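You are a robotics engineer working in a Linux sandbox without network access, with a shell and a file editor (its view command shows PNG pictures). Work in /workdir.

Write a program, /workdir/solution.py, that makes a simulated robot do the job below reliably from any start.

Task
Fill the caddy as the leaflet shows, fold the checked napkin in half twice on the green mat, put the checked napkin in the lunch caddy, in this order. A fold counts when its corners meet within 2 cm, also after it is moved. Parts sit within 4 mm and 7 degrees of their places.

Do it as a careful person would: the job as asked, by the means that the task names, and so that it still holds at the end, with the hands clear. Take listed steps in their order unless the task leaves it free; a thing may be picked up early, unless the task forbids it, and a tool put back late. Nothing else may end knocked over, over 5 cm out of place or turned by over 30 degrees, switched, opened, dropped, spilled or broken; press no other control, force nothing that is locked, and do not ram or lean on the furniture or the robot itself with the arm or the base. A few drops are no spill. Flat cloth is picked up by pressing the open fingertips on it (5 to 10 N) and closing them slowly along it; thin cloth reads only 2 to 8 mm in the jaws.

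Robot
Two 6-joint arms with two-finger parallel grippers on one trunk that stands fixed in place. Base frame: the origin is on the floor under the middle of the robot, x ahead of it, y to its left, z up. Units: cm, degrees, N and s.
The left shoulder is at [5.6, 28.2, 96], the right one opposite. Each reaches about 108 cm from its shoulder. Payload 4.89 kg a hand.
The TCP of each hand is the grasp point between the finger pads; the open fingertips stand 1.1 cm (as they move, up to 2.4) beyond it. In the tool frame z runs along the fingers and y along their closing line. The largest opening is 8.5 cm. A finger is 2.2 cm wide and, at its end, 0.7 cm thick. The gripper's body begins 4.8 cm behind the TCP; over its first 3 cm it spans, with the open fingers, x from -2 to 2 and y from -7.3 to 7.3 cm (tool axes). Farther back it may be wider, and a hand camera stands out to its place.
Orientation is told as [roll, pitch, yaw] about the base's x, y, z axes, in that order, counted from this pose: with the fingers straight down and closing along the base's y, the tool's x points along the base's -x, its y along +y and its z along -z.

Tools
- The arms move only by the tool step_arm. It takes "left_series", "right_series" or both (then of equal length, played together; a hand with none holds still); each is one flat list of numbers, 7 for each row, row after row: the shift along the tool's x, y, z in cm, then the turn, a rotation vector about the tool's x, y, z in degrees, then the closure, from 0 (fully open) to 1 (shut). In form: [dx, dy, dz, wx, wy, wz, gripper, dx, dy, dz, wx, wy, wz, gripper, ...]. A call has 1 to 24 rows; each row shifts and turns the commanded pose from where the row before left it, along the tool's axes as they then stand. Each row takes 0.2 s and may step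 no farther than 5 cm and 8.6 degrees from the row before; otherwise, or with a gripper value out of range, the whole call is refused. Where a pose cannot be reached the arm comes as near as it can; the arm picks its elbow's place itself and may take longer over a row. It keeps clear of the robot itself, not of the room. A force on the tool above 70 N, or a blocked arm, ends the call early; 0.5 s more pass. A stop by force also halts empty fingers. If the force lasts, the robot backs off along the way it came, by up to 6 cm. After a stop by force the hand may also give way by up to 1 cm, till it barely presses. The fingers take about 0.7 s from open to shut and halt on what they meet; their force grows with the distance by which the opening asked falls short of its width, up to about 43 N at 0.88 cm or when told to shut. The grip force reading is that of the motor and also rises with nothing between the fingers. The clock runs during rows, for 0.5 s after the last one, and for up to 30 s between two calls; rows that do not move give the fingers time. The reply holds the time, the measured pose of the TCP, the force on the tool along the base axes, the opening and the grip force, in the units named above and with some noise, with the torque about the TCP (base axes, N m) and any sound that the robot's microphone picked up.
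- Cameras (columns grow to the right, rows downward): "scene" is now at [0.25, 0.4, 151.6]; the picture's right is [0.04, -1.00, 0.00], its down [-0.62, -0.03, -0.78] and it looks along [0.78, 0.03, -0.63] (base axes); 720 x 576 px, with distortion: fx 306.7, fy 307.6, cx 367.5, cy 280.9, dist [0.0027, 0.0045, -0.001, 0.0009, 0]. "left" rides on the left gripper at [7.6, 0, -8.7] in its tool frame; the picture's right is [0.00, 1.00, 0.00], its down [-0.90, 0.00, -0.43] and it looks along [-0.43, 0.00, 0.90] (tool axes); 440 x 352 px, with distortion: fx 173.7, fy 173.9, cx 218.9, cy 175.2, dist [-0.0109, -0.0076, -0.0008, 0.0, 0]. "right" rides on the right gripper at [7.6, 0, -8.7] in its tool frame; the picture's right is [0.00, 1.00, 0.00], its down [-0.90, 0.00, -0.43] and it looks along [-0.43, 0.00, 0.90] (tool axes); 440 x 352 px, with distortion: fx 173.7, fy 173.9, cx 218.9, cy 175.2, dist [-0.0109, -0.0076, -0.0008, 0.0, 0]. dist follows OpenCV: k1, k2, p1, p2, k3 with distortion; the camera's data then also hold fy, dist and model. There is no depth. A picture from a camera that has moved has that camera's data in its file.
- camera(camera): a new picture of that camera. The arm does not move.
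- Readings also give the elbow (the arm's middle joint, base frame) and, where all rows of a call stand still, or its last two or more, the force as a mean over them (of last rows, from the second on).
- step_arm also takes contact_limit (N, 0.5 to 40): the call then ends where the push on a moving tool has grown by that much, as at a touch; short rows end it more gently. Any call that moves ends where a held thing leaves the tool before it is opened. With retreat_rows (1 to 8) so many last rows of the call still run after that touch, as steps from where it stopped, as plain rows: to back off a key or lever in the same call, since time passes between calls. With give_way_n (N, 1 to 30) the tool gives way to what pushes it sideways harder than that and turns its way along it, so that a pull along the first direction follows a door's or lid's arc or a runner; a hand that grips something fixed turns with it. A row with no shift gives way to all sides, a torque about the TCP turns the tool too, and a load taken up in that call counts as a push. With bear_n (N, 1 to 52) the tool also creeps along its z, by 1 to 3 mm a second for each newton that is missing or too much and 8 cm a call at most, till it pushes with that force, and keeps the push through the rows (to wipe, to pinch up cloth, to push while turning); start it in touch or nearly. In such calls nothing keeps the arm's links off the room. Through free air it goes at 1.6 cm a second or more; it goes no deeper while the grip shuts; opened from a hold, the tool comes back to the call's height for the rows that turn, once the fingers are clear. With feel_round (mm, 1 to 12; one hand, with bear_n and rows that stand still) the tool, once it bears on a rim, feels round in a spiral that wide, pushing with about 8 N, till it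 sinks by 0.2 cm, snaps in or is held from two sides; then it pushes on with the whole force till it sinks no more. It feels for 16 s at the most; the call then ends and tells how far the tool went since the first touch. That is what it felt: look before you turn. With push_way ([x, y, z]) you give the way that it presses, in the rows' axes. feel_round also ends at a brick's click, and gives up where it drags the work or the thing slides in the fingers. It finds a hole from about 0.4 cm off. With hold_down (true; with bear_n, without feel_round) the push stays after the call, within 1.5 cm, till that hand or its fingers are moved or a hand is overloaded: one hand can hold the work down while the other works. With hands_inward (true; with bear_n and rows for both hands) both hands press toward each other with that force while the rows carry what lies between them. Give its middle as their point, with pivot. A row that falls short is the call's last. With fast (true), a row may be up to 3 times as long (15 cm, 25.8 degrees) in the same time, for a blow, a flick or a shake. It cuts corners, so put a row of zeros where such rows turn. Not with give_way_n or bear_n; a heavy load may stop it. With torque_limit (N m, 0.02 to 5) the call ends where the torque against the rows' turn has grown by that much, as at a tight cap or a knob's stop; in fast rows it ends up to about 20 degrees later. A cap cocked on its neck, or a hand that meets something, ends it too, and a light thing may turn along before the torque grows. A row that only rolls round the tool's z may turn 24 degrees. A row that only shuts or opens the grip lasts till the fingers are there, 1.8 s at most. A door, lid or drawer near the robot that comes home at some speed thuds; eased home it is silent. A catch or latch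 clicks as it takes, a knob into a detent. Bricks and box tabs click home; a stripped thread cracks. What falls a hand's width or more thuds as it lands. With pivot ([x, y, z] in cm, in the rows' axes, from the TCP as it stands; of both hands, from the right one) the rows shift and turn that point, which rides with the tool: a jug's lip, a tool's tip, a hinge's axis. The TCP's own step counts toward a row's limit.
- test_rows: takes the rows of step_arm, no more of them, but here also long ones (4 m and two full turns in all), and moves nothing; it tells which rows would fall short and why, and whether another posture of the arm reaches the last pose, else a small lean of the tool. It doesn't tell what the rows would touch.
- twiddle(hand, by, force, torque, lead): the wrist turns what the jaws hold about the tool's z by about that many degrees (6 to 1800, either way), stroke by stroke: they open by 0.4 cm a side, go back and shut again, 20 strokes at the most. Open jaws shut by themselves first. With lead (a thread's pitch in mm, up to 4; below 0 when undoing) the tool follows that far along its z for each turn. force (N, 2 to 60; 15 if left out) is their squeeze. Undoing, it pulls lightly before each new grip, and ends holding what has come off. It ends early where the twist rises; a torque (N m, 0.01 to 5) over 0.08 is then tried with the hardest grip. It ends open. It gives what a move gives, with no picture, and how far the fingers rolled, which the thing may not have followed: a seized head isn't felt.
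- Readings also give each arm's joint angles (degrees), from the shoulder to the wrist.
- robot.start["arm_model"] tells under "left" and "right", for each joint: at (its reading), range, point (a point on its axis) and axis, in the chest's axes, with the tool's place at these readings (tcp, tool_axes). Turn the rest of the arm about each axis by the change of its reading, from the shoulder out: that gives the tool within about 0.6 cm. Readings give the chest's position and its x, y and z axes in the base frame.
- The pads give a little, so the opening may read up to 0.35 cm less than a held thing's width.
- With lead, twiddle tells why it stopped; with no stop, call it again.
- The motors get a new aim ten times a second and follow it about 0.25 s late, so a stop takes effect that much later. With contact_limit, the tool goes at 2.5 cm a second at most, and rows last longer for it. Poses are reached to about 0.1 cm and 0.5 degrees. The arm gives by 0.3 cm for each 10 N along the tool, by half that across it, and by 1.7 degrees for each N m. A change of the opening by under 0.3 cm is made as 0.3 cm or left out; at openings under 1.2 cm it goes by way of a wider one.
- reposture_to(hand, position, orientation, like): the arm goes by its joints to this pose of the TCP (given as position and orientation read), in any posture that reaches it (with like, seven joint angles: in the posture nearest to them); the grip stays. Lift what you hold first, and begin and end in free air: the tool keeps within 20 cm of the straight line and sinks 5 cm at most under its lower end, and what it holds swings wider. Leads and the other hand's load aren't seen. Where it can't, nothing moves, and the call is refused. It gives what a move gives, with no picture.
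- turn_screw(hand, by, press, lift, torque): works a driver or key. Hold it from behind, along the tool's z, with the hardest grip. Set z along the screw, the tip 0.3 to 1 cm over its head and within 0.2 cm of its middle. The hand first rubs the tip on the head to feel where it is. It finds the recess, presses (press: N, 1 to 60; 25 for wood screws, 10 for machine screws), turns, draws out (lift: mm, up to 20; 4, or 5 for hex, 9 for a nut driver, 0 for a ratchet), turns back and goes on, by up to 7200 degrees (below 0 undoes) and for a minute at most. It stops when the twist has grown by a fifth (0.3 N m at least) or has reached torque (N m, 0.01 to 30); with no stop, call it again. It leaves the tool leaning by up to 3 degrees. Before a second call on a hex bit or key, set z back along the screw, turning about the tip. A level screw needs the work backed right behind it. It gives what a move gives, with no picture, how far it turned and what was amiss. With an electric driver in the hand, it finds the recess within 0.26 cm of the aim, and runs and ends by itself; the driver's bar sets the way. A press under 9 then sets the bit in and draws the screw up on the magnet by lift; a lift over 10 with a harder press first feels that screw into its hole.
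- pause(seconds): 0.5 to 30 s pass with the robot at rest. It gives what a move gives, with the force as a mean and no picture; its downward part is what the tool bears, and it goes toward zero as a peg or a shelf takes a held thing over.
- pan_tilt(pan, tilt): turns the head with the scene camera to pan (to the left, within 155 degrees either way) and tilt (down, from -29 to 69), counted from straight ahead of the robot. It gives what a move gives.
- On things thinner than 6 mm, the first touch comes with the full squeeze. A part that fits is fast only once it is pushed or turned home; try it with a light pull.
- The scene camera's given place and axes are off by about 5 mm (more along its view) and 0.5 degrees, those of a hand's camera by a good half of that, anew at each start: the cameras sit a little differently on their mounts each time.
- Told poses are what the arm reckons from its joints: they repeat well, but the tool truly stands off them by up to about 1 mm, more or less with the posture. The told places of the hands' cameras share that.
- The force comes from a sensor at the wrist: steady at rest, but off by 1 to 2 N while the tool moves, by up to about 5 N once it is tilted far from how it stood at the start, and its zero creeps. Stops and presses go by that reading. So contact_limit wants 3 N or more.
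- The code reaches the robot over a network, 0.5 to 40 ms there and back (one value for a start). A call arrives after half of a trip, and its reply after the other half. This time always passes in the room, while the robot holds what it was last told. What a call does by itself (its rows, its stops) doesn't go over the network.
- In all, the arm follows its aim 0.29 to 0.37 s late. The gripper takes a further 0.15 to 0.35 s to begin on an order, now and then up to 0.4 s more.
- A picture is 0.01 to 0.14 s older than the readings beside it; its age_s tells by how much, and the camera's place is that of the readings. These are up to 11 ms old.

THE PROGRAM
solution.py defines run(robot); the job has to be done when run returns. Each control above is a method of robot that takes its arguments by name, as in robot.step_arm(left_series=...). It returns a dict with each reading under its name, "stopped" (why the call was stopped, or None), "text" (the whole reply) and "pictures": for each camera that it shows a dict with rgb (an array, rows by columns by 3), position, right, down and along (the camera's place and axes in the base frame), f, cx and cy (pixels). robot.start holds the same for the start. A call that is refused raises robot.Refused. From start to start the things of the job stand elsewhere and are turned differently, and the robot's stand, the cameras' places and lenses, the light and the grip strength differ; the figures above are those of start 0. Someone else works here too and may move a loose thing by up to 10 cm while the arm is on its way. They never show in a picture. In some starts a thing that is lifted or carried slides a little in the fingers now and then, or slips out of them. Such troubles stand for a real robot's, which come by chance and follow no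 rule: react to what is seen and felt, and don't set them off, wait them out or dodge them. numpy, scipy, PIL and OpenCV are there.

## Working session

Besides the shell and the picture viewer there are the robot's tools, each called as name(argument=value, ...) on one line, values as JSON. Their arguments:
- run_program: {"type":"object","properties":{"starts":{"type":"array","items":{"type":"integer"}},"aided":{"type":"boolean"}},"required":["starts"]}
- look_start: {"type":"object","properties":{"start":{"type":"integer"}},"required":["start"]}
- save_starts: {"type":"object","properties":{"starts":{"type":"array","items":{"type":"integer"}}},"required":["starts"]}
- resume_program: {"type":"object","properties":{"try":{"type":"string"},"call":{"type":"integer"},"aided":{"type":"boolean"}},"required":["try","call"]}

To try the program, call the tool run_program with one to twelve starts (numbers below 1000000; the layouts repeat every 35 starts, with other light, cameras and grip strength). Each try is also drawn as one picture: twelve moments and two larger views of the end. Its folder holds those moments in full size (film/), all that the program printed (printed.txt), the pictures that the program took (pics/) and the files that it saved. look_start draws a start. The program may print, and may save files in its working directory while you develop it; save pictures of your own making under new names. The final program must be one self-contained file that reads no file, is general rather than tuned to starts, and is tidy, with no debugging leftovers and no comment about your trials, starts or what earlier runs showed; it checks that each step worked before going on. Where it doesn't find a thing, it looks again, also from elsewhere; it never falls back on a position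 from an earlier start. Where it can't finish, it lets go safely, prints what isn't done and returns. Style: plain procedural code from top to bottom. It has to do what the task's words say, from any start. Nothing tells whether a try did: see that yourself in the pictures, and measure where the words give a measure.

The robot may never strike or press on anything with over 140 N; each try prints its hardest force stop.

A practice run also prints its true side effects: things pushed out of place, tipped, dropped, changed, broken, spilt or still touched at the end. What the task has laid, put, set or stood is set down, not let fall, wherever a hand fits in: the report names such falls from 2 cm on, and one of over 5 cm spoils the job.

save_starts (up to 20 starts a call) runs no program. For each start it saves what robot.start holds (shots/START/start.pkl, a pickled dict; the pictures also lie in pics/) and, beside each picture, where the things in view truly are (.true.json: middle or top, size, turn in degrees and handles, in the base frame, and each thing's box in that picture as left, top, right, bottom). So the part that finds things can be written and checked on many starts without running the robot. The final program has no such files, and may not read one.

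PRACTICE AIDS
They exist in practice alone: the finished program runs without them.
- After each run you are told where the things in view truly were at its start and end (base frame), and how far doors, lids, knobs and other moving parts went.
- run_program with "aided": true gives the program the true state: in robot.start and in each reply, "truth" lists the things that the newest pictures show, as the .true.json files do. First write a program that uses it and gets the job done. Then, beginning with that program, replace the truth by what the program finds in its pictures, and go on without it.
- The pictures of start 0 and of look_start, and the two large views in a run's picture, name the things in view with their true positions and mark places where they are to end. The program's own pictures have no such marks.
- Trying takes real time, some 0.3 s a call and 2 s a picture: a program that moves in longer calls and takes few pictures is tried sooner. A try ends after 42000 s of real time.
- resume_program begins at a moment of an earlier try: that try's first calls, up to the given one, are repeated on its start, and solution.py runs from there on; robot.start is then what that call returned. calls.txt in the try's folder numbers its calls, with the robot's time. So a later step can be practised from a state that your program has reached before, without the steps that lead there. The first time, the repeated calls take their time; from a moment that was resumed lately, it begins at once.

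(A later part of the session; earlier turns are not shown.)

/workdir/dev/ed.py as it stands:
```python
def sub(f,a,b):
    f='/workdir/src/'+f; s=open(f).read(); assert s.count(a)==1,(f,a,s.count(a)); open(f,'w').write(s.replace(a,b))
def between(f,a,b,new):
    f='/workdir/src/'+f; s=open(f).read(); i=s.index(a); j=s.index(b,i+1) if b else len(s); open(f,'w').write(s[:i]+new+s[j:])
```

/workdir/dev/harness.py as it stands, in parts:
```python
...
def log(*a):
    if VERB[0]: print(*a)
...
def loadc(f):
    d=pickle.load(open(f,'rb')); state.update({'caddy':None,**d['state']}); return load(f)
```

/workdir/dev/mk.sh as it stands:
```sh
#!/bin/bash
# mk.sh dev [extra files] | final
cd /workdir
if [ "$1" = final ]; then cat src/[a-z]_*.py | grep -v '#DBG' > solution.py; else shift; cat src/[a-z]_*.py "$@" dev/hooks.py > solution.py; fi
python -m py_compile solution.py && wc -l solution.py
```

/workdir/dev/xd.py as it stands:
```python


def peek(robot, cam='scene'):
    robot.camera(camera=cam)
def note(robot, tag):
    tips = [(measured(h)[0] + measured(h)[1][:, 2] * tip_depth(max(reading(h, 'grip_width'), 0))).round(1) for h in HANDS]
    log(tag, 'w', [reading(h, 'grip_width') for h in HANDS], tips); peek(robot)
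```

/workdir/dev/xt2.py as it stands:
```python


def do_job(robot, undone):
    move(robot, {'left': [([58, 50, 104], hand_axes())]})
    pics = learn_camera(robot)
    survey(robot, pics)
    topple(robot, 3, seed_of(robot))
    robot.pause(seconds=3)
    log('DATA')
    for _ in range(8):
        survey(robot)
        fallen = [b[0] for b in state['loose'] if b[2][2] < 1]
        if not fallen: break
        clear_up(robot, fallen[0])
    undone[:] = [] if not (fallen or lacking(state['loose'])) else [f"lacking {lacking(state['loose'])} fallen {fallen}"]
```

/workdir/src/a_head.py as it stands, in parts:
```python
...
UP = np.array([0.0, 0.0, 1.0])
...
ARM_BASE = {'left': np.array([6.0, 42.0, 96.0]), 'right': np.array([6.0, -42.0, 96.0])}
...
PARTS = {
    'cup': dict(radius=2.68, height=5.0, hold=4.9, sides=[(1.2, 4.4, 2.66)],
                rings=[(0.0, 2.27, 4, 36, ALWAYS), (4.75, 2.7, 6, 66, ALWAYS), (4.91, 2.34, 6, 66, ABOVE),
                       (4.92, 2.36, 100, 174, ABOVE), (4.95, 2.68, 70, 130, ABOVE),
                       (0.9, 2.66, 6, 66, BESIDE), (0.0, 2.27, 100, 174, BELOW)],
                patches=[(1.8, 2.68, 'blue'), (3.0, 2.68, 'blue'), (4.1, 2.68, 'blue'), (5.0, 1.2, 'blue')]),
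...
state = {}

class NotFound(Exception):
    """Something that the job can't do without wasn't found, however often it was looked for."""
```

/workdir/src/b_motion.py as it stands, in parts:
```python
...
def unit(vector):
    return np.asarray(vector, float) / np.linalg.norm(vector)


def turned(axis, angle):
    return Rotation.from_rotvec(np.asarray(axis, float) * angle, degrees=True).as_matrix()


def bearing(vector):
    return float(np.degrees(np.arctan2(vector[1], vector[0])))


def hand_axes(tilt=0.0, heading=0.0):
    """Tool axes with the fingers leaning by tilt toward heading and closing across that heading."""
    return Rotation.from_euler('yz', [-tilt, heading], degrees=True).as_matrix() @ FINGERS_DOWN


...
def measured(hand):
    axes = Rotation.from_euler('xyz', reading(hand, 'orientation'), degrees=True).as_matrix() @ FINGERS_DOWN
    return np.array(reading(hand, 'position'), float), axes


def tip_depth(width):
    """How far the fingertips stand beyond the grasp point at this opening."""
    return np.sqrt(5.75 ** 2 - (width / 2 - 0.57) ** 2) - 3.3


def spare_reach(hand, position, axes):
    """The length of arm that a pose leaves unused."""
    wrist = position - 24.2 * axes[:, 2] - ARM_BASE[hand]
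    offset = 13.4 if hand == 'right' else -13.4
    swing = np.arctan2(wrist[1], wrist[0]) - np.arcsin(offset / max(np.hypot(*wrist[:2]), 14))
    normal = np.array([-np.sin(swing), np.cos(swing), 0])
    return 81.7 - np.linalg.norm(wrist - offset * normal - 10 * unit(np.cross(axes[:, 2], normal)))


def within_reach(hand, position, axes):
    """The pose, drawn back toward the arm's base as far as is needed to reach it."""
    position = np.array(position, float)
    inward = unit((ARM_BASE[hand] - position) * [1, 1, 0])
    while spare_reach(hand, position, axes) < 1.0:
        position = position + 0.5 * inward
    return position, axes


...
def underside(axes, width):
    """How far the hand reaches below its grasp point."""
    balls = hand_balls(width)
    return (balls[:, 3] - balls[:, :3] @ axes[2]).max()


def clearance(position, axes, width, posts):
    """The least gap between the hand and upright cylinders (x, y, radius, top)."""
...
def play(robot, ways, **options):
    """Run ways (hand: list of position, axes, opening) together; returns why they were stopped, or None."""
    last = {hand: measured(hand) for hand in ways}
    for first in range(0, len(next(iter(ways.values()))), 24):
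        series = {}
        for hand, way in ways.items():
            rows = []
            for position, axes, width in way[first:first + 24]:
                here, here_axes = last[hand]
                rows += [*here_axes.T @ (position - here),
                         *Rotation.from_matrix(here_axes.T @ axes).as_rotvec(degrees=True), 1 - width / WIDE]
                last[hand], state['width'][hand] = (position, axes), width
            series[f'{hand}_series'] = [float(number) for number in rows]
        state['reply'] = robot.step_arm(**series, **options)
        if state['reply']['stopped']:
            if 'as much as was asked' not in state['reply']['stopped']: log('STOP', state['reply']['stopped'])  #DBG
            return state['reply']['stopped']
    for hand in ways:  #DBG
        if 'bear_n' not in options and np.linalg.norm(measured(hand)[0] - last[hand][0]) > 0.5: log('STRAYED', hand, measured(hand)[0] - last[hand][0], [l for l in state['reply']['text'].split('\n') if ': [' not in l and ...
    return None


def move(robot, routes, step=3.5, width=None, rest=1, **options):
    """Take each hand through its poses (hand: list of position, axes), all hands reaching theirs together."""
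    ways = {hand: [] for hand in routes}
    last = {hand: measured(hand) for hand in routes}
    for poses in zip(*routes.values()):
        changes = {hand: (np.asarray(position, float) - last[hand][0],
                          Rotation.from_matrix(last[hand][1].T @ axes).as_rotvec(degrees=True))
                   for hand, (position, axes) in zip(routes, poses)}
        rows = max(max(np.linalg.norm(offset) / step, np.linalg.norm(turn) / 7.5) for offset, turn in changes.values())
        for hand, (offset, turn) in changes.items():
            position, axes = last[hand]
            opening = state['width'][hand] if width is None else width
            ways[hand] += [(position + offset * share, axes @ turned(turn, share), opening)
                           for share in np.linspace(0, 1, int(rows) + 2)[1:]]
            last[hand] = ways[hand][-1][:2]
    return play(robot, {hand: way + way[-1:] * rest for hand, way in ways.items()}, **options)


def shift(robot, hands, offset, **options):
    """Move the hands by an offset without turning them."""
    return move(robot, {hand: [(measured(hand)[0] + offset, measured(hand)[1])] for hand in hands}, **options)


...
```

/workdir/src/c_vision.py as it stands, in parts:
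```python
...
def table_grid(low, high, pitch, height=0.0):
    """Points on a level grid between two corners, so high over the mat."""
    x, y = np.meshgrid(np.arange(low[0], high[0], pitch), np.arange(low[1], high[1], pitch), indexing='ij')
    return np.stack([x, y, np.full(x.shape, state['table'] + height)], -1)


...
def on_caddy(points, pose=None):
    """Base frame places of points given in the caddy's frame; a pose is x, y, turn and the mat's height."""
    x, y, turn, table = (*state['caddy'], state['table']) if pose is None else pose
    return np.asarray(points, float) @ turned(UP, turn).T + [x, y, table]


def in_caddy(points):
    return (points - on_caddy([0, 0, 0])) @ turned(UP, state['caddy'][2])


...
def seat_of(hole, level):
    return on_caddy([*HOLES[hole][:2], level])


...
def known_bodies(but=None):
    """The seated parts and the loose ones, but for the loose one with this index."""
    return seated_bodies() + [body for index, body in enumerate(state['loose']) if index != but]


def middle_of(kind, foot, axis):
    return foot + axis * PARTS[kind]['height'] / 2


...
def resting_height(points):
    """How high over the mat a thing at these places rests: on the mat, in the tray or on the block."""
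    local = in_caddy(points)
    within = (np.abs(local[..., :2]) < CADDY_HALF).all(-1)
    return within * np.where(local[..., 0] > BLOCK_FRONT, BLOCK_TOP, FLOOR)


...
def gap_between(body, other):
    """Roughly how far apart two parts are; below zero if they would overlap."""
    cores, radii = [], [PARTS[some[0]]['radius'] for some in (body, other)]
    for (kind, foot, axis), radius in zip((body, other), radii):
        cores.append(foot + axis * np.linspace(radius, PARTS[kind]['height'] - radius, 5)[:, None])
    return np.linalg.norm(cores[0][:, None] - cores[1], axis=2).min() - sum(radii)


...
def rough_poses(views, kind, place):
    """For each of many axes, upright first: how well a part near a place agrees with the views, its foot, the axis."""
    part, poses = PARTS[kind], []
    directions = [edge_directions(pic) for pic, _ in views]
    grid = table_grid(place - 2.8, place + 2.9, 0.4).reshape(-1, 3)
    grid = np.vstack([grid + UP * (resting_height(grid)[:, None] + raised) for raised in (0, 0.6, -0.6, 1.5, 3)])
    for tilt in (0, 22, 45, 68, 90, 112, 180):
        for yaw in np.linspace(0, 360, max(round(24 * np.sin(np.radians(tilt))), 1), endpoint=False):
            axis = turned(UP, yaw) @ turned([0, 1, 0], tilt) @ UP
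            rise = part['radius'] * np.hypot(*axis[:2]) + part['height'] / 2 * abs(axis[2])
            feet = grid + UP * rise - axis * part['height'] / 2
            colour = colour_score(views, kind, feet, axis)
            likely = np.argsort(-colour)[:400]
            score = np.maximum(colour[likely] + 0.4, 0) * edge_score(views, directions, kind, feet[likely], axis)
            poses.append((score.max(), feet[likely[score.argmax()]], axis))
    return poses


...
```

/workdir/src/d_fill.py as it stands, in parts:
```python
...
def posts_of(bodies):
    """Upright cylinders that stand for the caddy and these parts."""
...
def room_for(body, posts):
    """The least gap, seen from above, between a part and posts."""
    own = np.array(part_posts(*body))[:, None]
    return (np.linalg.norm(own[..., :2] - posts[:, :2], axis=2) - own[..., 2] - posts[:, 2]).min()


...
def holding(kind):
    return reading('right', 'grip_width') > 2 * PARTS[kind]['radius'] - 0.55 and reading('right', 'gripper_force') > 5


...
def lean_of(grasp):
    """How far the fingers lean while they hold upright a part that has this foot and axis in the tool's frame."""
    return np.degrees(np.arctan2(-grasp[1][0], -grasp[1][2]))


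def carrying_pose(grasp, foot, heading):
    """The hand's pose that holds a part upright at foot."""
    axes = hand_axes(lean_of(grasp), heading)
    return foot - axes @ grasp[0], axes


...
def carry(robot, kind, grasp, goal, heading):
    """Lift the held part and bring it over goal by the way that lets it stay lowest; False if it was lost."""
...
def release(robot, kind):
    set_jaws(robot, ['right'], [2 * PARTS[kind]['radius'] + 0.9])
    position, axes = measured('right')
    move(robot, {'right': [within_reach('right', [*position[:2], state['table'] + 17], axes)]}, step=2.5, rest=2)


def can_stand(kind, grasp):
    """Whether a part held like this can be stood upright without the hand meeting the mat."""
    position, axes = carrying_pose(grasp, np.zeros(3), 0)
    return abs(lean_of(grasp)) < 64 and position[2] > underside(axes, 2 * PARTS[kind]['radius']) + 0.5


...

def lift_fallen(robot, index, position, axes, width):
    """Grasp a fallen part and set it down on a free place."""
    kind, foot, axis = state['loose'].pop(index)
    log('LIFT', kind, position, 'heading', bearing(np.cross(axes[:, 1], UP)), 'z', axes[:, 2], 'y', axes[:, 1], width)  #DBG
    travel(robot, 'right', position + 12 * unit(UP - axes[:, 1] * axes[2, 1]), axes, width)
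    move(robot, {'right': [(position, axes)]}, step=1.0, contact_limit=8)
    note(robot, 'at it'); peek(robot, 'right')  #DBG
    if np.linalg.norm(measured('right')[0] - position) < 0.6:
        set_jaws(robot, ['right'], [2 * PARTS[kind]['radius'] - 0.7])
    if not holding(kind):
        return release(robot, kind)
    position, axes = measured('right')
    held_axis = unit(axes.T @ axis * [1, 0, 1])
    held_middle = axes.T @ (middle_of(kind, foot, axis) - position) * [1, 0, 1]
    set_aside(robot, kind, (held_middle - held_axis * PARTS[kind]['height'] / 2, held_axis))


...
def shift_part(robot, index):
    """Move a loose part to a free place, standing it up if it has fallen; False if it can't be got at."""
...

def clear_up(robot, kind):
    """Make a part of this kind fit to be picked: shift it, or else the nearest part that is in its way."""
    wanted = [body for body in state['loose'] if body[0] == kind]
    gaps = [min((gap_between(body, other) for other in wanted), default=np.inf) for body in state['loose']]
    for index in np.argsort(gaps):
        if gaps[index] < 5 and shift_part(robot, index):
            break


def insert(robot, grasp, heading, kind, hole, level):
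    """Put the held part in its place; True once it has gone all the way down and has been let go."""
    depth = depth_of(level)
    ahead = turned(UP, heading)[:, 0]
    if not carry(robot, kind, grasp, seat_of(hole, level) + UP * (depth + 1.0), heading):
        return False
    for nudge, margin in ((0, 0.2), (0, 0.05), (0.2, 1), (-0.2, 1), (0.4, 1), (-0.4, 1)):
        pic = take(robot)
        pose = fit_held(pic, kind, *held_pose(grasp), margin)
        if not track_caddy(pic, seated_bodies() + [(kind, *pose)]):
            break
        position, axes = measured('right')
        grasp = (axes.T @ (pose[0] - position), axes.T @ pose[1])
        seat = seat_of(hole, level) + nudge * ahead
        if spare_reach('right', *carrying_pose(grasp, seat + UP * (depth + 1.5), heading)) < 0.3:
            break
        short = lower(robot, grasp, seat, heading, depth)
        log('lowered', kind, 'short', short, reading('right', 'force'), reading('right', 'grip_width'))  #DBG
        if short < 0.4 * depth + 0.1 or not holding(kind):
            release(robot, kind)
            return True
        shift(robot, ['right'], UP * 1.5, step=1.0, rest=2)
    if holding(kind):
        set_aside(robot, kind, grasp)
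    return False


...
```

```bash
cd /workdir; grep -h STRAYED runs/02[2-6]_*/log.txt | cut -c1-200 | head; python - <<'E'
exec(open('/workdir/dev/ed.py').read())
between('b_motion.py','def spare_reach','def within_reach','''def forearm_end(hand, position, axes):
    """Where a pose puts the end of the forearm, seen from the upper arm's root; and the normal of the arm's plane."""
    wrist = position - 24.2 * axes[:, 2] - ARM_BASE[hand]
    offset = 13.4 if hand == 'right' else -13.4
    swing = np.arctan2(wrist[1], wrist[0]) - np.arcsin(offset / max(np.hypot(*wrist[:2]), 14))
    normal = np.array([-np.sin(swing), np.cos(swing), 0])
    return wrist - offset * normal - 10 * unit(np.cross(axes[:, 2], normal)), normal


def spare_reach(hand, position, axes):
    """The length of arm that a pose leaves unused."""
    return 81.7 - np.linalg.norm(forearm_end(hand, position, axes)[0])


def comfortable(position, axes, rise):
    """Whether the right hand can take a pose and rise from it, its wrist well bent and clear of the things below."""
    end, normal = forearm_end('right', position, axes)
    return (min(spare_reach('right', position + way, axes) for way in (0, rise)) > 0.8
            and abs(axes[:, 2] @ normal) < 0.75 and ARM_BASE['right'][2] + end[2] > state['table'] + 14)


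''')
between('b_motion.py',"        if state['reply']['stopped']:","def move(","""        stop = state['reply']['stopped']
        if stop and 'as much as was asked' not in stop: log('STOP', stop)  #DBG
        if stop and ('passed its limit' in stop or 'blocked' in stop):
            raise GiveUp('an arm has run into something')
        for hand in ways:  #DBG
            if not stop and 'bear_n' not in options and np.linalg.norm(measured(hand)[0] - last[hand][0]) > 0.5: log('STRAYED', hand, measured(hand)[0] - last[hand][0], [l for l in state['reply']['text'].split('\\n') if ': [' not in l and len(l) > 40])  #DBG
        if stop or any(np.linalg.norm(measured(hand)[0] - last[hand][0]) > 3 for hand in ways):
            return stop or 'a row fell short'
    return None


""")
between('a_head.py','class NotFound',None,'''class GiveUp(Exception):
    """The job can't be carried on safely."""
''')
import re
for f in ('d_fill.py','z_run.py'):
    s=open('/workdir/src/'+f).read().replace('NotFound','GiveUp'); open('/workdir/src/'+f,'w').write(s)
between('d_fill.py','def can_stand','def lift_fallen','''def resting_pose(kind, grasp, spot, heading, upright):
    """The hand's pose that has the held part stand or lie on a spot."""
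    if upright:
        return carrying_pose(grasp, spot, heading)
    axes = hand_axes(lean_of(grasp) - 90 * np.sign(lean_of(grasp)), heading)
    return spot + UP * PARTS[kind]['radius'] - axes @ middle_of(kind, *grasp), axes


def can_rest(kind, grasp, upright):
    """Whether a part held like this can be stood, or laid, without the hand leaning too far or meeting the mat."""
    position, axes = resting_pose(kind, grasp, np.zeros(3), 0, upright)
    lean, spare = (64, 0.5) if upright else (52, -0.5)
    return -axes[2, 2] > np.cos(np.radians(lean)) and position[2] > underside(axes, 2 * PARTS[kind]['radius']) + spare


def plan_rest(kind, grasp):
    """The roomiest pose in which to let go of a held part: upright, or else lying so that it can be stood up next."""
    radius, posts, plans = PARTS[kind]['radius'], posts_of(known_bodies()), [(0.0, None)]
    spots = on_caddy([(x, y, 0) for x in range(-13, 1, 3) for y in (-22, -19, -16, -4, 0, 4, *range(16, 32, 3))])
    spots += UP * resting_height(spots)[:, None]
    ways = [upright for upright in (True, False) if can_rest(kind, grasp, upright)]
    for spot, heading, upright in itertools.product(spots, range(-110, 151, 10), ways):
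        poses = [resting_pose(kind, grasp, spot, heading, upright)]
        if not upright:
            poses.append((spot + UP * (radius + 0.8), hand_axes(-30 * np.sign(lean_of(grasp)), heading)))
        if all(comfortable(*pose, UP * 12) for pose in poses):
            body = (kind, poses[0][0] + poses[0][1] @ grasp[0], poses[0][1] @ grasp[1])
            room = min(room_for(body, posts), *(clearance(*pose, 2 * radius + 1.8, posts) for pose in poses))
            apart = min([6] + [gap_between(body, other) for other in state['loose']])
            if room > 0.3:
                worth = 3 * upright + min(room, 2.5) + 0.1 * apart + 0.3 * resting_height(spot)
                plans.append((worth - 0.002 * abs(heading - 20), poses[0]))
    log('rest', kind, 'ways', ways, 'lean', lean_of(grasp), len(plans), *[(w, p and (p[0], bearing(np.cross(p[1][:, 1], UP)))) for w, p in [max(plans, key=lambda plan: plan[0])]])  #DBG
    return max(plans, key=lambda plan: plan[0])[1]


def set_aside(robot, kind, grasp):
    """Set the held part down on a free place, or where it is if there is none."""
    here, here_axes = measured('right')
    position, axes = plan_rest(kind, grasp) or (None, None)
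    touched = False
    if position is not None:
        high = state['table'] + 17
        heading = np.mean([(bearing(np.cross(some[:, 1], UP)) + 160) % 360 - 160 for some in (here_axes, axes)])
        route = [([*here[:2], high], here_axes), ([*(here + position)[:2] / 2, high], hand_axes(0, heading)),
                 ([*position[:2], high], axes), (position + UP * 7, axes)]
        if not move(robot, {'right': [within_reach('right', *pose) for pose in route]}, step=2.0):
            touched = move(robot, {'right': [(position + UP * 1.2, axes)]}, step=1.0, contact_limit=6)
    if holding(kind) and not touched:
        shift(robot, ['right'], UP * (state['table'] + 1 - measured('right')[0][2]), step=0.25, rest=0, contact_limit=4)
    note(robot, 'set down')  #DBG
    release(robot, kind)


def plan_lift(body, posts):
    """The pose and opening that grasp a fallen part across its axis, if possible so that it can be stood up; or None."""
    kind, foot, axis = body
    part, plans = PARTS[kind], [(-np.inf, None)]
    across, floor = 2 * part['radius'], state['table'] + resting_height(middle_of(*body))
    headings = [heading for heading in range(-110, 151, 4) if abs(hand_axes(0, heading)[:, 1] @ axis) < 0.036]
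    for heading, tilt, roll in itertools.product(headings, range(-45, 46, 5), range(-24, 25, 8)):
        axes = turned(axis, roll) @ hand_axes(tilt, heading)
        upward = unit(UP - axes[:, 1] * axes[2, 1])
        for along, width in itertools.product((0.3, 1.5, -1.2), (across + 1.8, across + 0.9)):
            aim = middle_of(*body) + axis * along
            back = max(floor + 0.25 + max(underside(axes, width), underside(axes, across)) - aim[2], 0) / -axes[2, 2]
            position = aim - back * axes[:, 2]
            grasp = (axes.T @ (foot - position), axes.T @ axis)
            nearest = (grasp[0] + grasp[1] * [[0], [part['height']]])[:, 2].min() - part['radius'] * abs(grasp[1][0])
            if back > tip_depth(across) - 0.5 or nearest < -4.4 or not comfortable(position, axes, upward * 12):
                continue
            room = min(clearance(position + upward * rise, axes, width, posts) for rise in (0, 4))
            stands = can_rest(kind, grasp, True)
            if room > 0.15 and (stands or can_rest(kind, grasp, False)):
                worth = min(room, 0.7) + stands * (0.9 - 0.005 * abs(lean_of(grasp))) + 0.2 * width
                plans.append((worth - 0.01 * abs(roll) - 0.1 * abs(along) - 0.002 * abs(tilt), (position, axes, width)))
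    return max(plans, key=lambda plan: plan[0])[1]


''')
between('d_fill.py','def clear_up','def insert','''def clear_up(robot, wanted):
    """Make one of these loose parts fit to be picked: shift it, or else the nearest part that is in its way."""
    gaps = [min((gap_between(body, other) for other in wanted), default=np.inf) for body in state['loose']]
    for index in np.argsort(gaps):
        if gaps[index] < 5 and shift_part(robot, index):
            break


''')
sub('d_fill.py',"            clear_up(robot, kind)","            clear_up(robot, [body for body in state['loose'] if body[0] == kind])")
sub('d_fill.py',"""    if not carry(robot, kind, grasp, seat_of(hole, level) + UP * (depth + 1.0), heading):
        return False
    for nudge, margin in ((0, 0.2), (0, 0.05), (0.2, 1), (-0.2, 1), (0.4, 1), (-0.4, 1)):
""","""    arrived = carry(robot, kind, grasp, seat_of(hole, level) + UP * (depth + 1.0), heading)
    for nudge, margin in ((0, 0.2), (0, 0.05), (0.2, 1), (-0.2, 1), (0.4, 1), (-0.4, 1)) if arrived else ():
""")
sub('c_vision.py',"grid = table_grid(place - 2.8, place + 2.9, 0.4).reshape(-1, 3)","grid = table_grid(place - part['height'] / 2, place + part['height'] / 2, 0.4).reshape(-1, 3)")
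s=open('/workdir/dev/xt2.py').read().replace("fallen = [b[0] for b","fallen = [b for b").replace("clear_up(robot, fallen[0])","clear_up(robot, fallen[:1])").replace("fallen {fallen}","fallen {[b[0] for b in fallen]}")
open('/workdir/dev/xt2.py','w').write(s)
E
cat > dev/t29.py <<'E'
exec(open('/workdir/dev/lib.py').read())
# offline: lift + rest plans for random fallen parts
f=sorted(glob.glob('runs/031_start405/c*.pkl'))[8]; loadc(f)
print(state['caddy'],state['table'])
base=[b for b in state['loose']]
rng=np.random.default_rng(int(sys.argv[1]))
from collections import Counter
C=Counter()
for n in range(int(sys.argv[2])):
    kind=rng.choice(['cup','cup','cup','oil','salt','matches']); part=PARTS[kind]
    tilt=rng.choice([61,61,90,180]) if kind=='cup' else rng.choice([90]*7+[180])
    axis=turned(UP,rng.uniform(0,360))@turned([0,1,0],tilt)@UP
    state['loose']=[b for b in base if rng.random()<0.5]
    while True:
        p=on_caddy([rng.uniform(-15,12),rng.uniform(-28,28),0]); p[2]+=resting_height(p)
        rise=part['radius']*np.hypot(*axis[:2])+part['height']/2*abs(axis[2])-0.5*(tilt==61)
        body=(kind,p+UP*rise-axis*part['height']/2,axis)
        if resting_height(p)<2 and room_for(body,posts_of(known_bodies()))>0: break
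    steps=[]; t=time.time()
    for k in range(3):
        posts=posts_of(known_bodies()); plan=plan_lift(body,posts)
        if plan is None: steps.append('NOPLAN room %.1f'%room_for(body,posts)); break
        pos,A,w=plan; grasp=(A.T@(body[1]-pos),A.T@body[2])
        r=plan_rest(kind,grasp)
        if r is None: steps.append('NOREST lean %.0f'%lean_of(grasp)); break
        body=(kind,r[0]+r[1]@grasp[0],r[1]@grasp[1]); steps.append('%s(%.0f,h%.0f)'%('stand' if body[2][2]>.99 else 'lay',lean_of(grasp),bearing(np.cross(r[1][:,1],UP))))
        if body[2][2]>.99: break
    C[steps[-1][:5]+str(len(steps))]+=1
    print(kind,tilt,in_caddy(p)[:2].round(0),'yaw %.0f'%bearing(axis),steps,'%.0fs'%(time.time()-t),flush=True)
print(C)
E
(python dev/t29.py 1 20 > /tmp/a.txt & python dev/t29.py 2 20 > /tmp/b.txt; wait); cat /tmp/a.txt /tmp/b.txt
```

```text
 68  372.3 STRAYED right [ 0.41  0.19 -0.41] ()
104  430.9 STRAYED left [ 0.29 -0.1  -0.57] ()
252  446.3 STRAYED left [-0.05  0.01 -0.53] ()
183  329.0 STRAYED left [-3.01  0.02  1.48] (left hand out of reach, approached as far as the arm can: row 7 (row 7: the arm would meet the robot's body; short by 0.4 cm and 0.0 degrees))
183  329.0 STRAYED right [-3.06  0.05  1.06] (left hand out of reach, approached as far as the arm can: row 7 (row 7: the arm would meet the robot's body; short by 0.4 cm and 0.0 degrees))
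185  332.5 STRAYED right [0.14 0.06 0.53] ()
187  333.7 STRAYED right [-0.08 -0.02 -0.55] ()
223  391.7 STRAYED right [ 0.04 -0.02  0.51] ()
225  392.9 STRAYED left [-0.02  0.02 -0.5 ] ()
272  473.9 STRAYED left [0.01 0.01 0.5 ] ()
[ 80.44 -13.08  -0.05] 74.03946776352119
cup 90 [-7. -1.] yaw -18 ['stand(45,h0)'] 3s
cup 180 [ 2. 23.] yaw -14 ['lay(-140,h-10)', 'stand(-50,h-10)'] 24s
cup 61 [  6. -17.] yaw -170 ['stand(-61,h70)'] 4s
oil 90 [ 7. 26.] yaw 69 ['lay(-115,h20)', 'stand(-50,h-10)'] 5s
matches 90 [-8. 15.] yaw 174 ['stand(-60,h70)'] 3s
matches 90 [-8. -4.] yaw -61 ['stand(55,h130)'] 3s
oil 90 [-10.  28.] yaw -132 ['stand(-50,h50)'] 4s
cup 61 [-12. -17.] yaw 92 ['stand(-16,h20)'] 3s
cup 61 [ -1. -24.] yaw 113 ['stand(-61,h70)'] 4s
cup 61 [-7. 19.] yaw 77 ['stand(-56,h-20)'] 4s
salt 90 [-7. -6.] yaw -96 ['stand(-60,h70)'] 3s
salt 180 [-9. 23.] yaw 72 ['lay(-140,h-10)', 'stand(-50,h50)'] 54s
cup 61 [ -2. -21.] yaw 109 ['stand(16,h20)'] 2s
cup 61 [-13.  26.] yaw -158 ['stand(-21,h20)'] 1s
cup 90 [ -1. -20.] yaw -81 ['stand(45,h0)'] 4s
salt 90 [ 3. 19.] yaw 99 ['lay(-130,h0)', 'stand(-50,h50)'] 4s
cup 180 [-13. -16.] yaw 8 ['lay(140,h-50)', 'stand(-55,h-20)'] 48s
cup 61 [-11.  -6.] yaw 167 ['stand(-46,h-10)'] 3s
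cup 61 [-14. -24.] yaw -45 ['stand(16,h20)'] 3s
cup 180 [-4.  4.] yaw -128 ['lay(140,h-50)', 'stand(-55,h-20)'] 45s
Counter({'stand1': 14, 'stand2': 6})
[ 80.44 -13.08  -0.05] 74.03946776352119
matches 90 [-11.  -4.] yaw 107 ['stand(-60,h70)'] 3s
salt 90 [-6. 24.] yaw 152 ['stand(-45,h0)'] 2s
cup 61 [ 1. 20.] yaw -110 ['stand(16,h20)'] 2s
cup 61 [ 9. 19.] yaw -39 ['stand(-51,h-20)'] 4s
cup 61 [  7. -22.] yaw -9 ['stand(46,h-10)'] 3s
cup 61 [10. 16.] yaw 176 ['stand(-16,h20)'] 2s
cup 61 [-5.  1.] yaw 107 ['stand(16,h20)'] 3s
oil 90 [-13. -18.] yaw 53 ['stand(60,h130)'] 3s
cup 61 [-5. -3.] yaw -119 ['stand(-26,h20)'] 2s
oil 90 [  4. -17.] yaw -63 ['stand(45,h20)'] 4s
cup 90 [11. 25.] yaw 104 ['lay(-95,h20)', 'stand(-50,h-10)'] 6s
oil 90 [-8. -4.] yaw -129 ['stand(-60,h70)'] 3s
cup 61 [-10. -24.] yaw -126 ['stand(-16,h20)'] 3s
matches 90 [-7. -1.] yaw -13 ['stand(50,h40)'] 3s
cup 180 [ 11. -18.] yaw 88 ['lay(140,h-50)', 'stand(-55,h-20)'] 42s
cup 61 [-13. -20.] yaw 156 ['stand(-21,h20)'] 2s
oil 90 [  5. -25.] yaw -136 ['stand(-45,h0)'] 3s
matches 90 [-6. 19.] yaw 116 ['lay(-100,h20)', 'stand(-50,h50)'] 6s
cup 61 [-12.  -2.] yaw -172 ['stand(-21,h20)'] 3s
matches 90 [-2. 25.] yaw 60 ['lay(95,h20)', 'stand(60,h-90)'] 5s
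Counter({'stand1': 16, 'stand2': 4})
```

```bash
cd /workdir; grep -l "would meet the robot" runs/02[2-6]_*/log.txt; python - <<'E'
exec(open('/workdir/dev/ed.py').read())
sub('d_fill.py',"itertools.product(headings, range(-45, 46, 5), range(-24, 25, 8))","itertools.product(headings[::len(headings) // 12 + 1], range(-45, 46, 5), range(-24, 25, 8))")
E
cat > dev/rl.sh <<'E'
#!/bin/bash
for d in "$@"; do echo "== $d"; sed -n '/DATA/,$p' $d/log.txt | grep -E 'CLOSE|LIFT|ROLL|rest |STOP|STRAYED|HEARD' | grep -v '\[0. 0. 1.\] 0.[4-9]' | cut -c1-140; done
E
dev/mk.sh dev dev/xd.py dev/xt.py dev/xt2.py
```

```text
runs/024_start53/log.txt
1680 solution.py
```

run_program(starts=[405,422,423,424,425,426], aided=true)

```text
start 405: the program ran to its end; ended at 1138 s after 564 calls; force stops 0; side effects: none; picture: runs/032_start405/film.png
truly, at the start (base frame, cm): salt shaker middle [69.0, 5.2, 77.3], turned -91.0 degrees; pepper shaker middle [85.0, 4.0, 77.3], turned -82.0 degrees; dill shaker middle [77.3, 10.5, 77.3], turned -68.0 degrees; match safe middle [72.0, -39.0, 77.8], turned -98.0 degrees; oil bottle middle [81.1, -31.1, 78.8], turned -72.0 degrees; enamel cup middle [67.6, 12.9, 76.5], turned -112.0 degrees; enamel cup middle [77.2, 3.6, 76.5], turned -85.0 degrees; enamel cup middle [69.5, -32.6, 76.5], turned -88.0 degrees; enamel cup middle [81.2, -39.6, 76.5], turned -81.0 degrees; checked napkin middle [97.7, 26.5, 74.0], its own corners [[81.9, 40.6, 74.2], [83.5, 10.8, 74.0], [113.5, 12.4, 74.0], [111.9, 42.3, 74.0]], 100% lying open; green mat top [102.5, -1.5, 74.0], turned -90.0 degrees; lunch caddy top [74.2, -13.0, 74.6], turned -90.0 degrees; lunch caddy middle [80.5, -13.0, 76.0], turned -90.0 degrees
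truly, at the end (base frame, cm): salt shaker middle [69.0, 5.2, 77.4], turned -91.0 degrees; pepper shaker middle [82.7, -7.5, 76.2], turned -5.0 degrees; dill shaker middle [70.4, -17.0, 77.9], turned -110.0 degrees; match safe middle [79.2, -17.0, 78.4], turned -36.0 degrees; oil bottle middle [76.6, -9.0, 79.4], turned -126.0 degrees; enamel cup middle [67.6, 12.9, 76.5], turned -112.0 degrees; enamel cup middle [77.8, 5.0, 76.5], turned -91.0 degrees; enamel cup middle [69.5, -32.6, 76.5], turned -88.0 degrees; enamel cup middle [81.2, -39.6, 76.5], turned -81.0 degrees; checked napkin middle [97.7, 26.5, 74.0], its own corners [[81.9, 40.6, 74.2], [83.5, 10.8, 74.0], [113.5, 12.4, 74.0], [111.9, 42.3, 74.0]], 100% lying open; green mat top [102.5, -1.5, 74.0], turned -90.0 degrees; lunch caddy top [74.2, -13.0, 74.6], turned -90.0 degrees; lunch caddy middle [80.5, -13.0, 76.0], turned -90.0 degrees
truly, parts that move: pasty box lid flap turns from 90 (shut) to 0 (open) degrees: 0 at the start, 0 to 0 on the way, 0 at the end
Not done: lacking ['pepper'] fallen [].

start 422: the program ran to its end; ended at 151 s after 83 calls; force stops 0; side effects: none; picture: runs/032_start422/film.png
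truly, at the start (base frame, cm): salt shaker middle [71.9, 5.8, 77.3], turned -63.0 degrees; pepper shaker middle [88.8, 3.5, 77.3], turned -60.0 degrees; dill shaker middle [81.0, 9.9, 77.3], turned -91.0 degrees; match safe middle [71.5, -39.3, 77.8], turned -76.0 degrees; oil bottle middle [78.9, -33.0, 78.8], turned -93.0 degrees; enamel cup middle [67.6, 14.5, 76.5], turned -117.0 degrees; enamel cup middle [81.5, 3.1, 76.5], turned -95.0 degrees; enamel cup middle [71.8, -32.4, 76.5], turned -104.0 degrees; enamel cup middle [83.4, -39.6, 76.5], turned -91.0 degrees; checked napkin middle [92.0, 28.9, 74.0], its own corners [[77.0, 43.8, 74.2], [77.0, 14.0, 74.0], [107.0, 13.9, 74.0], [107.0, 44.0, 74.0]], 100% lying open; green mat top [102.5, -1.5, 74.0], turned -90.0 degrees; lunch caddy top [74.2, -13.0, 74.6], turned -90.0 degrees; lunch caddy middle [80.5, -13.0, 76.0], turned -90.0 degrees
truly, at the end (base frame, cm): salt shaker middle [70.5, -17.0, 78.0], turned 40.0 degrees; pepper shaker middle [86.2, 3.0, 77.4], turned -56.0 degrees; dill shaker middle [81.0, 9.9, 77.3], turned -91.0 degrees; match safe middle [71.5, -39.3, 77.8], turned -76.0 degrees; oil bottle middle [78.9, -33.0, 78.8], turned -93.0 degrees; enamel cup middle [73.3, 2.8, 76.5], turned -143.0 degrees; enamel cup middle [81.1, 3.0, 76.5], turned -96.0 degrees; enamel cup middle [71.8, -32.4, 76.5], turned -104.0 degrees; enamel cup middle [83.4, -39.6, 76.5], turned -91.0 degrees; checked napkin middle [92.0, 28.9, 74.0], its own corners [[77.0, 43.8, 74.2], [77.0, 14.0, 74.0], [107.0, 13.9, 74.0], [107.0, 44.0, 74.0]], 100% lying open; green mat top [102.5, -1.5, 74.0], turned -90.0 degrees; lunch caddy top [74.2, -13.1, 74.6], turned -90.0 degrees; lunch caddy middle [80.5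, -13.1, 76.0], turned -90.0 degrees; wing nut middle [94.0, 47.0, 76.9], turned -10.0 degrees; crank handle middle [99.0, 46.9, 77.5], turned 180.0 degrees; spool rung middle [104.0, 47.0, 77.7], turned 180.0 degrees
Done.

start 423: the program ran to its end; ended at 236 s after 124 calls; force stops 0; side effects: none; picture: runs/032_start423/film.png
truly, at the start (base frame, cm): salt shaker middle [68.0, 1.7, 77.3], turned -99.0 degrees; pepper shaker middle [89.9, 0.8, 77.3], turned -80.0 degrees; dill shaker middle [76.9, 6.0, 77.3], turned -87.0 degrees; match safe middle [71.4, -43.2, 77.8], turned -91.0 degrees; oil bottle middle [78.2, -36.5, 78.8], turned -94.0 degrees; enamel cup middle [67.6, 9.0, 76.5], turned -90.0 degrees; enamel cup middle [81.8, -0.8, 76.5], turned -96.0 degrees; enamel cup middle [70.1, -35.7, 76.5], turned -64.0 degrees; enamel cup middle [78.3, -44.0, 76.5], turned -83.0 degrees; checked napkin middle [96.6, 20.4, 74.0], its own corners [[81.4, 35.1, 74.2], [81.8, 5.2, 74.0], [111.8, 5.7, 74.0], [111.4, 35.7, 74.0]], 100% lying open; green mat top [102.5, -6.5, 74.0], turned -90.0 degrees; lunch caddy top [74.2, -18.0, 74.6], turned -90.0 degrees; lunch caddy middle [80.5, -18.0, 76.0], turned -90.0 degrees
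truly, at the end (base frame, cm): salt shaker middle [67.9, 1.7, 77.4], turned -99.0 degrees; pepper shaker middle [91.5, 0.1, 77.4], turned -110.0 degrees; dill shaker middle [77.1, 6.0, 77.4], turned -84.0 degrees; oil bottle middle [78.3, -36.7, 78.8], turned -94.0 degrees; enamel cup middle [73.5, -14.2, 77.1], turned 109.0 degrees; enamel cup middle [81.8, -0.8, 76.5], turned -96.0 degrees; checked napkin middle [96.6, 20.4, 74.0], its own corners [[81.4, 35.1, 74.2], [81.8, 5.2, 74.0], [111.8, 5.7, 74.0], [111.4, 35.7, 74.0]], 100% lying open; green mat top [102.5, -6.5, 74.0], turned -90.0 degrees; lunch caddy top [74.2, -18.0, 74.6], turned -90.0 degrees; lunch caddy middle [80.5, -18.0, 76.0], turned -90.0 degrees
Done.

start 424: the program ran to its end; ended at 297 s after 159 calls; force stops 0; side effects: none; picture: runs/032_start424/film.png
truly, at the start (base frame, cm): salt shaker middle [71.6, 4.7, 77.3], turned -63.0 degrees; pepper shaker middle [94.0, 5.6, 77.3], turned -121.0 degrees; dill shaker middle [83.7, 11.2, 77.3], turned -90.0 degrees; match safe middle [79.6, -38.7, 77.8], turned -93.0 degrees; oil bottle middle [87.8, -32.4, 78.8], turned -62.0 degrees; enamel cup middle [74.0, 15.4, 76.5], turned -94.0 degrees; enamel cup middle [81.5, 4.0, 76.5], turned -78.0 degrees; enamel cup middle [72.0, -32.6, 76.5], turned -108.0 degrees; enamel cup middle [86.0, -39.5, 76.5], turned -90.0 degrees; checked napkin middle [97.0, 28.9, 74.0], its own corners [[82.0, 43.8, 74.2], [82.0, 14.0, 74.0], [112.0, 13.9, 74.0], [112.0, 44.0, 74.0]], 100% lying open; green mat top [107.5, -1.5, 74.0], turned -90.0 degrees; lunch caddy top [79.2, -13.0, 74.6], turned -90.0 degrees; lunch caddy middle [85.5, -13.0, 76.0], turned -90.0 degrees
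truly, at the end (base frame, cm): salt shaker middle [71.6, 4.7, 77.3], turned -63.0 degrees; pepper shaker middle [94.0, 5.6, 77.3], turned -121.0 degrees; dill shaker middle [83.7, 11.2, 77.3], turned -90.0 degrees; oil bottle middle [87.8, -32.4, 78.8], turned -62.0 degrees; enamel cup middle [82.8, -7.3, 77.1], turned -97.0 degrees; enamel cup middle [81.5, 4.0, 76.5], turned -78.0 degrees; enamel cup middle [72.1, 17.7, 76.5], turned 86.0 degrees; checked napkin middle [97.0, 28.9, 74.0], its own corners [[82.0, 43.8, 74.2], [82.0, 14.0, 74.0], [112.0, 13.9, 74.0], [112.0, 44.0, 74.0]], 100% lying open; green mat top [107.5, -1.5, 74.0], turned -90.0 degrees; lunch caddy top [79.2, -13.0, 74.6], turned -90.0 degrees; lunch caddy middle [85.5, -13.0, 76.0], turned -90.0 degrees
Done.

start 425: the program ran to its end; ended at 768 s after 385 calls; force stops 0; side effects: none; picture: runs/032_start425/film.png
truly, at the start (base frame, cm): salt shaker middle [67.3, -1.9, 77.3], turned -87.0 degrees; pepper shaker middle [87.7, 0.2, 77.3], turned -71.0 degrees; dill shaker middle [81.9, 5.5, 77.3], turned -106.0 degrees; match safe middle [69.7, -43.7, 77.8], turned -83.0 degrees; oil bottle middle [81.5, -36.4, 78.8], turned -88.0 degrees; enamel cup middle [69.8, 7.2, 76.5], turned -75.0 degrees; enamel cup middle [79.2, -1.2, 76.5], turned -94.0 degrees; enamel cup middle [71.6, -35.8, 76.5], turned -107.0 degrees; enamel cup middle [81.6, -44.9, 76.5], turned -90.0 degrees; checked napkin middle [92.0, 23.9, 74.0], its own corners [[77.0, 38.8, 74.2], [77.0, 9.0, 74.0], [107.0, 8.9, 74.0], [107.0, 39.0, 74.0]], 100% lying open; green mat top [102.5, -6.5, 74.0], turned -90.0 degrees; lunch caddy top [74.2, -18.0, 74.6], turned -90.0 degrees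; lunch caddy middle [80.5, -18.0, 76.0], turned -90.0 degrees
truly, at the end (base frame, cm): salt shaker middle [67.3, -1.9, 77.3], turned -87.0 degrees; pepper shaker middle [87.7, 0.2, 77.3], turned -71.0 degrees; dill shaker middle [81.9, 5.5, 77.3], turned -106.0 degrees; oil bottle middle [70.3, -14.0, 79.4], turned -22.0 degrees; enamel cup middle [69.8, 7.2, 76.5], turned -75.0 degrees; enamel cup middle [79.2, -1.2, 76.5], turned -94.0 degrees; enamel cup middle [64.7, -39.4, 76.5], turned -107.0 degrees; enamel cup middle [79.7, -40.5, 76.5], turned -14.0 degrees; checked napkin middle [92.0, 23.9, 74.0], its own corners [[77.0, 38.8, 74.2], [77.0, 9.0, 74.0], [107.0, 8.9, 74.0], [107.0, 39.0, 74.0]], 100% lying open; green mat top [102.5, -6.5, 74.0], turned -90.0 degrees; lunch caddy top [74.2, -18.0, 74.6], turned -90.0 degrees; wing nut middle [94.0, 42.0, 76.9], turned -10.0 degrees; crank handle middle [99.0, 41.9, 77.5], turned 180.0 degrees; nylon washer middle [94.0, 47.0, 76.9], turned 180.0 degrees; spool rung middle [104.0, 42.0, 77.7], turned 180.0 degrees; lunch caddy middle [80.5, -18.0, 76.0], turned -90.0 degrees
truly, parts that move: pasty box lid flap turns from 90 (shut) to 0 (open) degrees: 0 at the start, 0 to 0 on the way, 0 at the end
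Done.

start 426: the program ran to its end; ended at 497 s after 249 calls; force stops 0; side effects: none; picture: runs/032_start426/film.png
truly, at the start (base frame, cm): salt shaker middle [66.1, 7.3, 77.3], turned -73.0 degrees; pepper shaker middle [84.7, 7.7, 77.3], turned -87.0 degrees; dill shaker middle [79.6, 16.3, 77.3], turned -85.0 degrees; match safe middle [71.3, -33.1, 77.8], turned -74.0 degrees; oil bottle middle [81.7, -23.8, 78.8], turned -76.0 degrees; enamel cup middle [71.9, 17.3, 76.5], turned -85.0 degrees; enamel cup middle [78.2, 8.8, 76.5], turned -99.0 degrees; enamel cup middle [69.0, -26.0, 76.5], turned -104.0 degrees; enamel cup middle [83.2, -34.3, 76.5], turned -63.0 degrees; checked napkin middle [92.0, 33.9, 74.0], its own corners [[77.0, 48.8, 74.2], [77.0, 19.0, 74.0], [107.0, 18.9, 74.0], [107.0, 49.0, 74.0]], 100% lying open; green mat top [102.5, 3.5, 74.0], turned -90.0 degrees; lunch caddy top [74.2, -8.0, 74.6], turned -90.0 degrees; lunch caddy middle [80.5, -8.0, 76.0], turned -90.0 degrees
truly, at the end (base frame, cm): salt shaker middle [66.1, 7.3, 77.3], turned -73.0 degrees; pepper shaker middle [84.7, 7.7, 77.3], turned -87.0 degrees; dill shaker middle [74.0, 10.8, 77.4], turned -86.0 degrees; match safe middle [73.5, -30.2, 77.8], turned -23.0 degrees; oil bottle middle [81.7, -23.8, 78.8], turned -76.0 degrees; enamel cup middle [70.5, -8.0, 77.1], turned -148.0 degrees; enamel cup middle [78.0, 9.6, 76.5], turned -98.0 degrees; enamel cup middle [69.0, -26.0, 76.5], turned -104.0 degrees; enamel cup middle [83.2, -34.3, 76.5], turned -63.0 degrees; checked napkin middle [92.0, 33.9, 74.0], its own corners [[77.0, 48.8, 74.2], [77.0, 19.0, 74.0], [107.0, 18.9, 74.0], [107.0, 49.0, 74.0]], 100% lying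 open; green mat top [102.5, 3.5, 74.0], turned -90.0 degrees; lunch caddy top [74.2, -8.0, 74.6], turned -90.0 degrees; lunch caddy middle [80.5, -8.0, 76.0], turned -90.0 degrees
truly, parts that move: pasty box lid flap turns from 90 (shut) to 0 (open) degrees: 0 at the start, 0 to 0 on the way, 0 at the end
Done.
```

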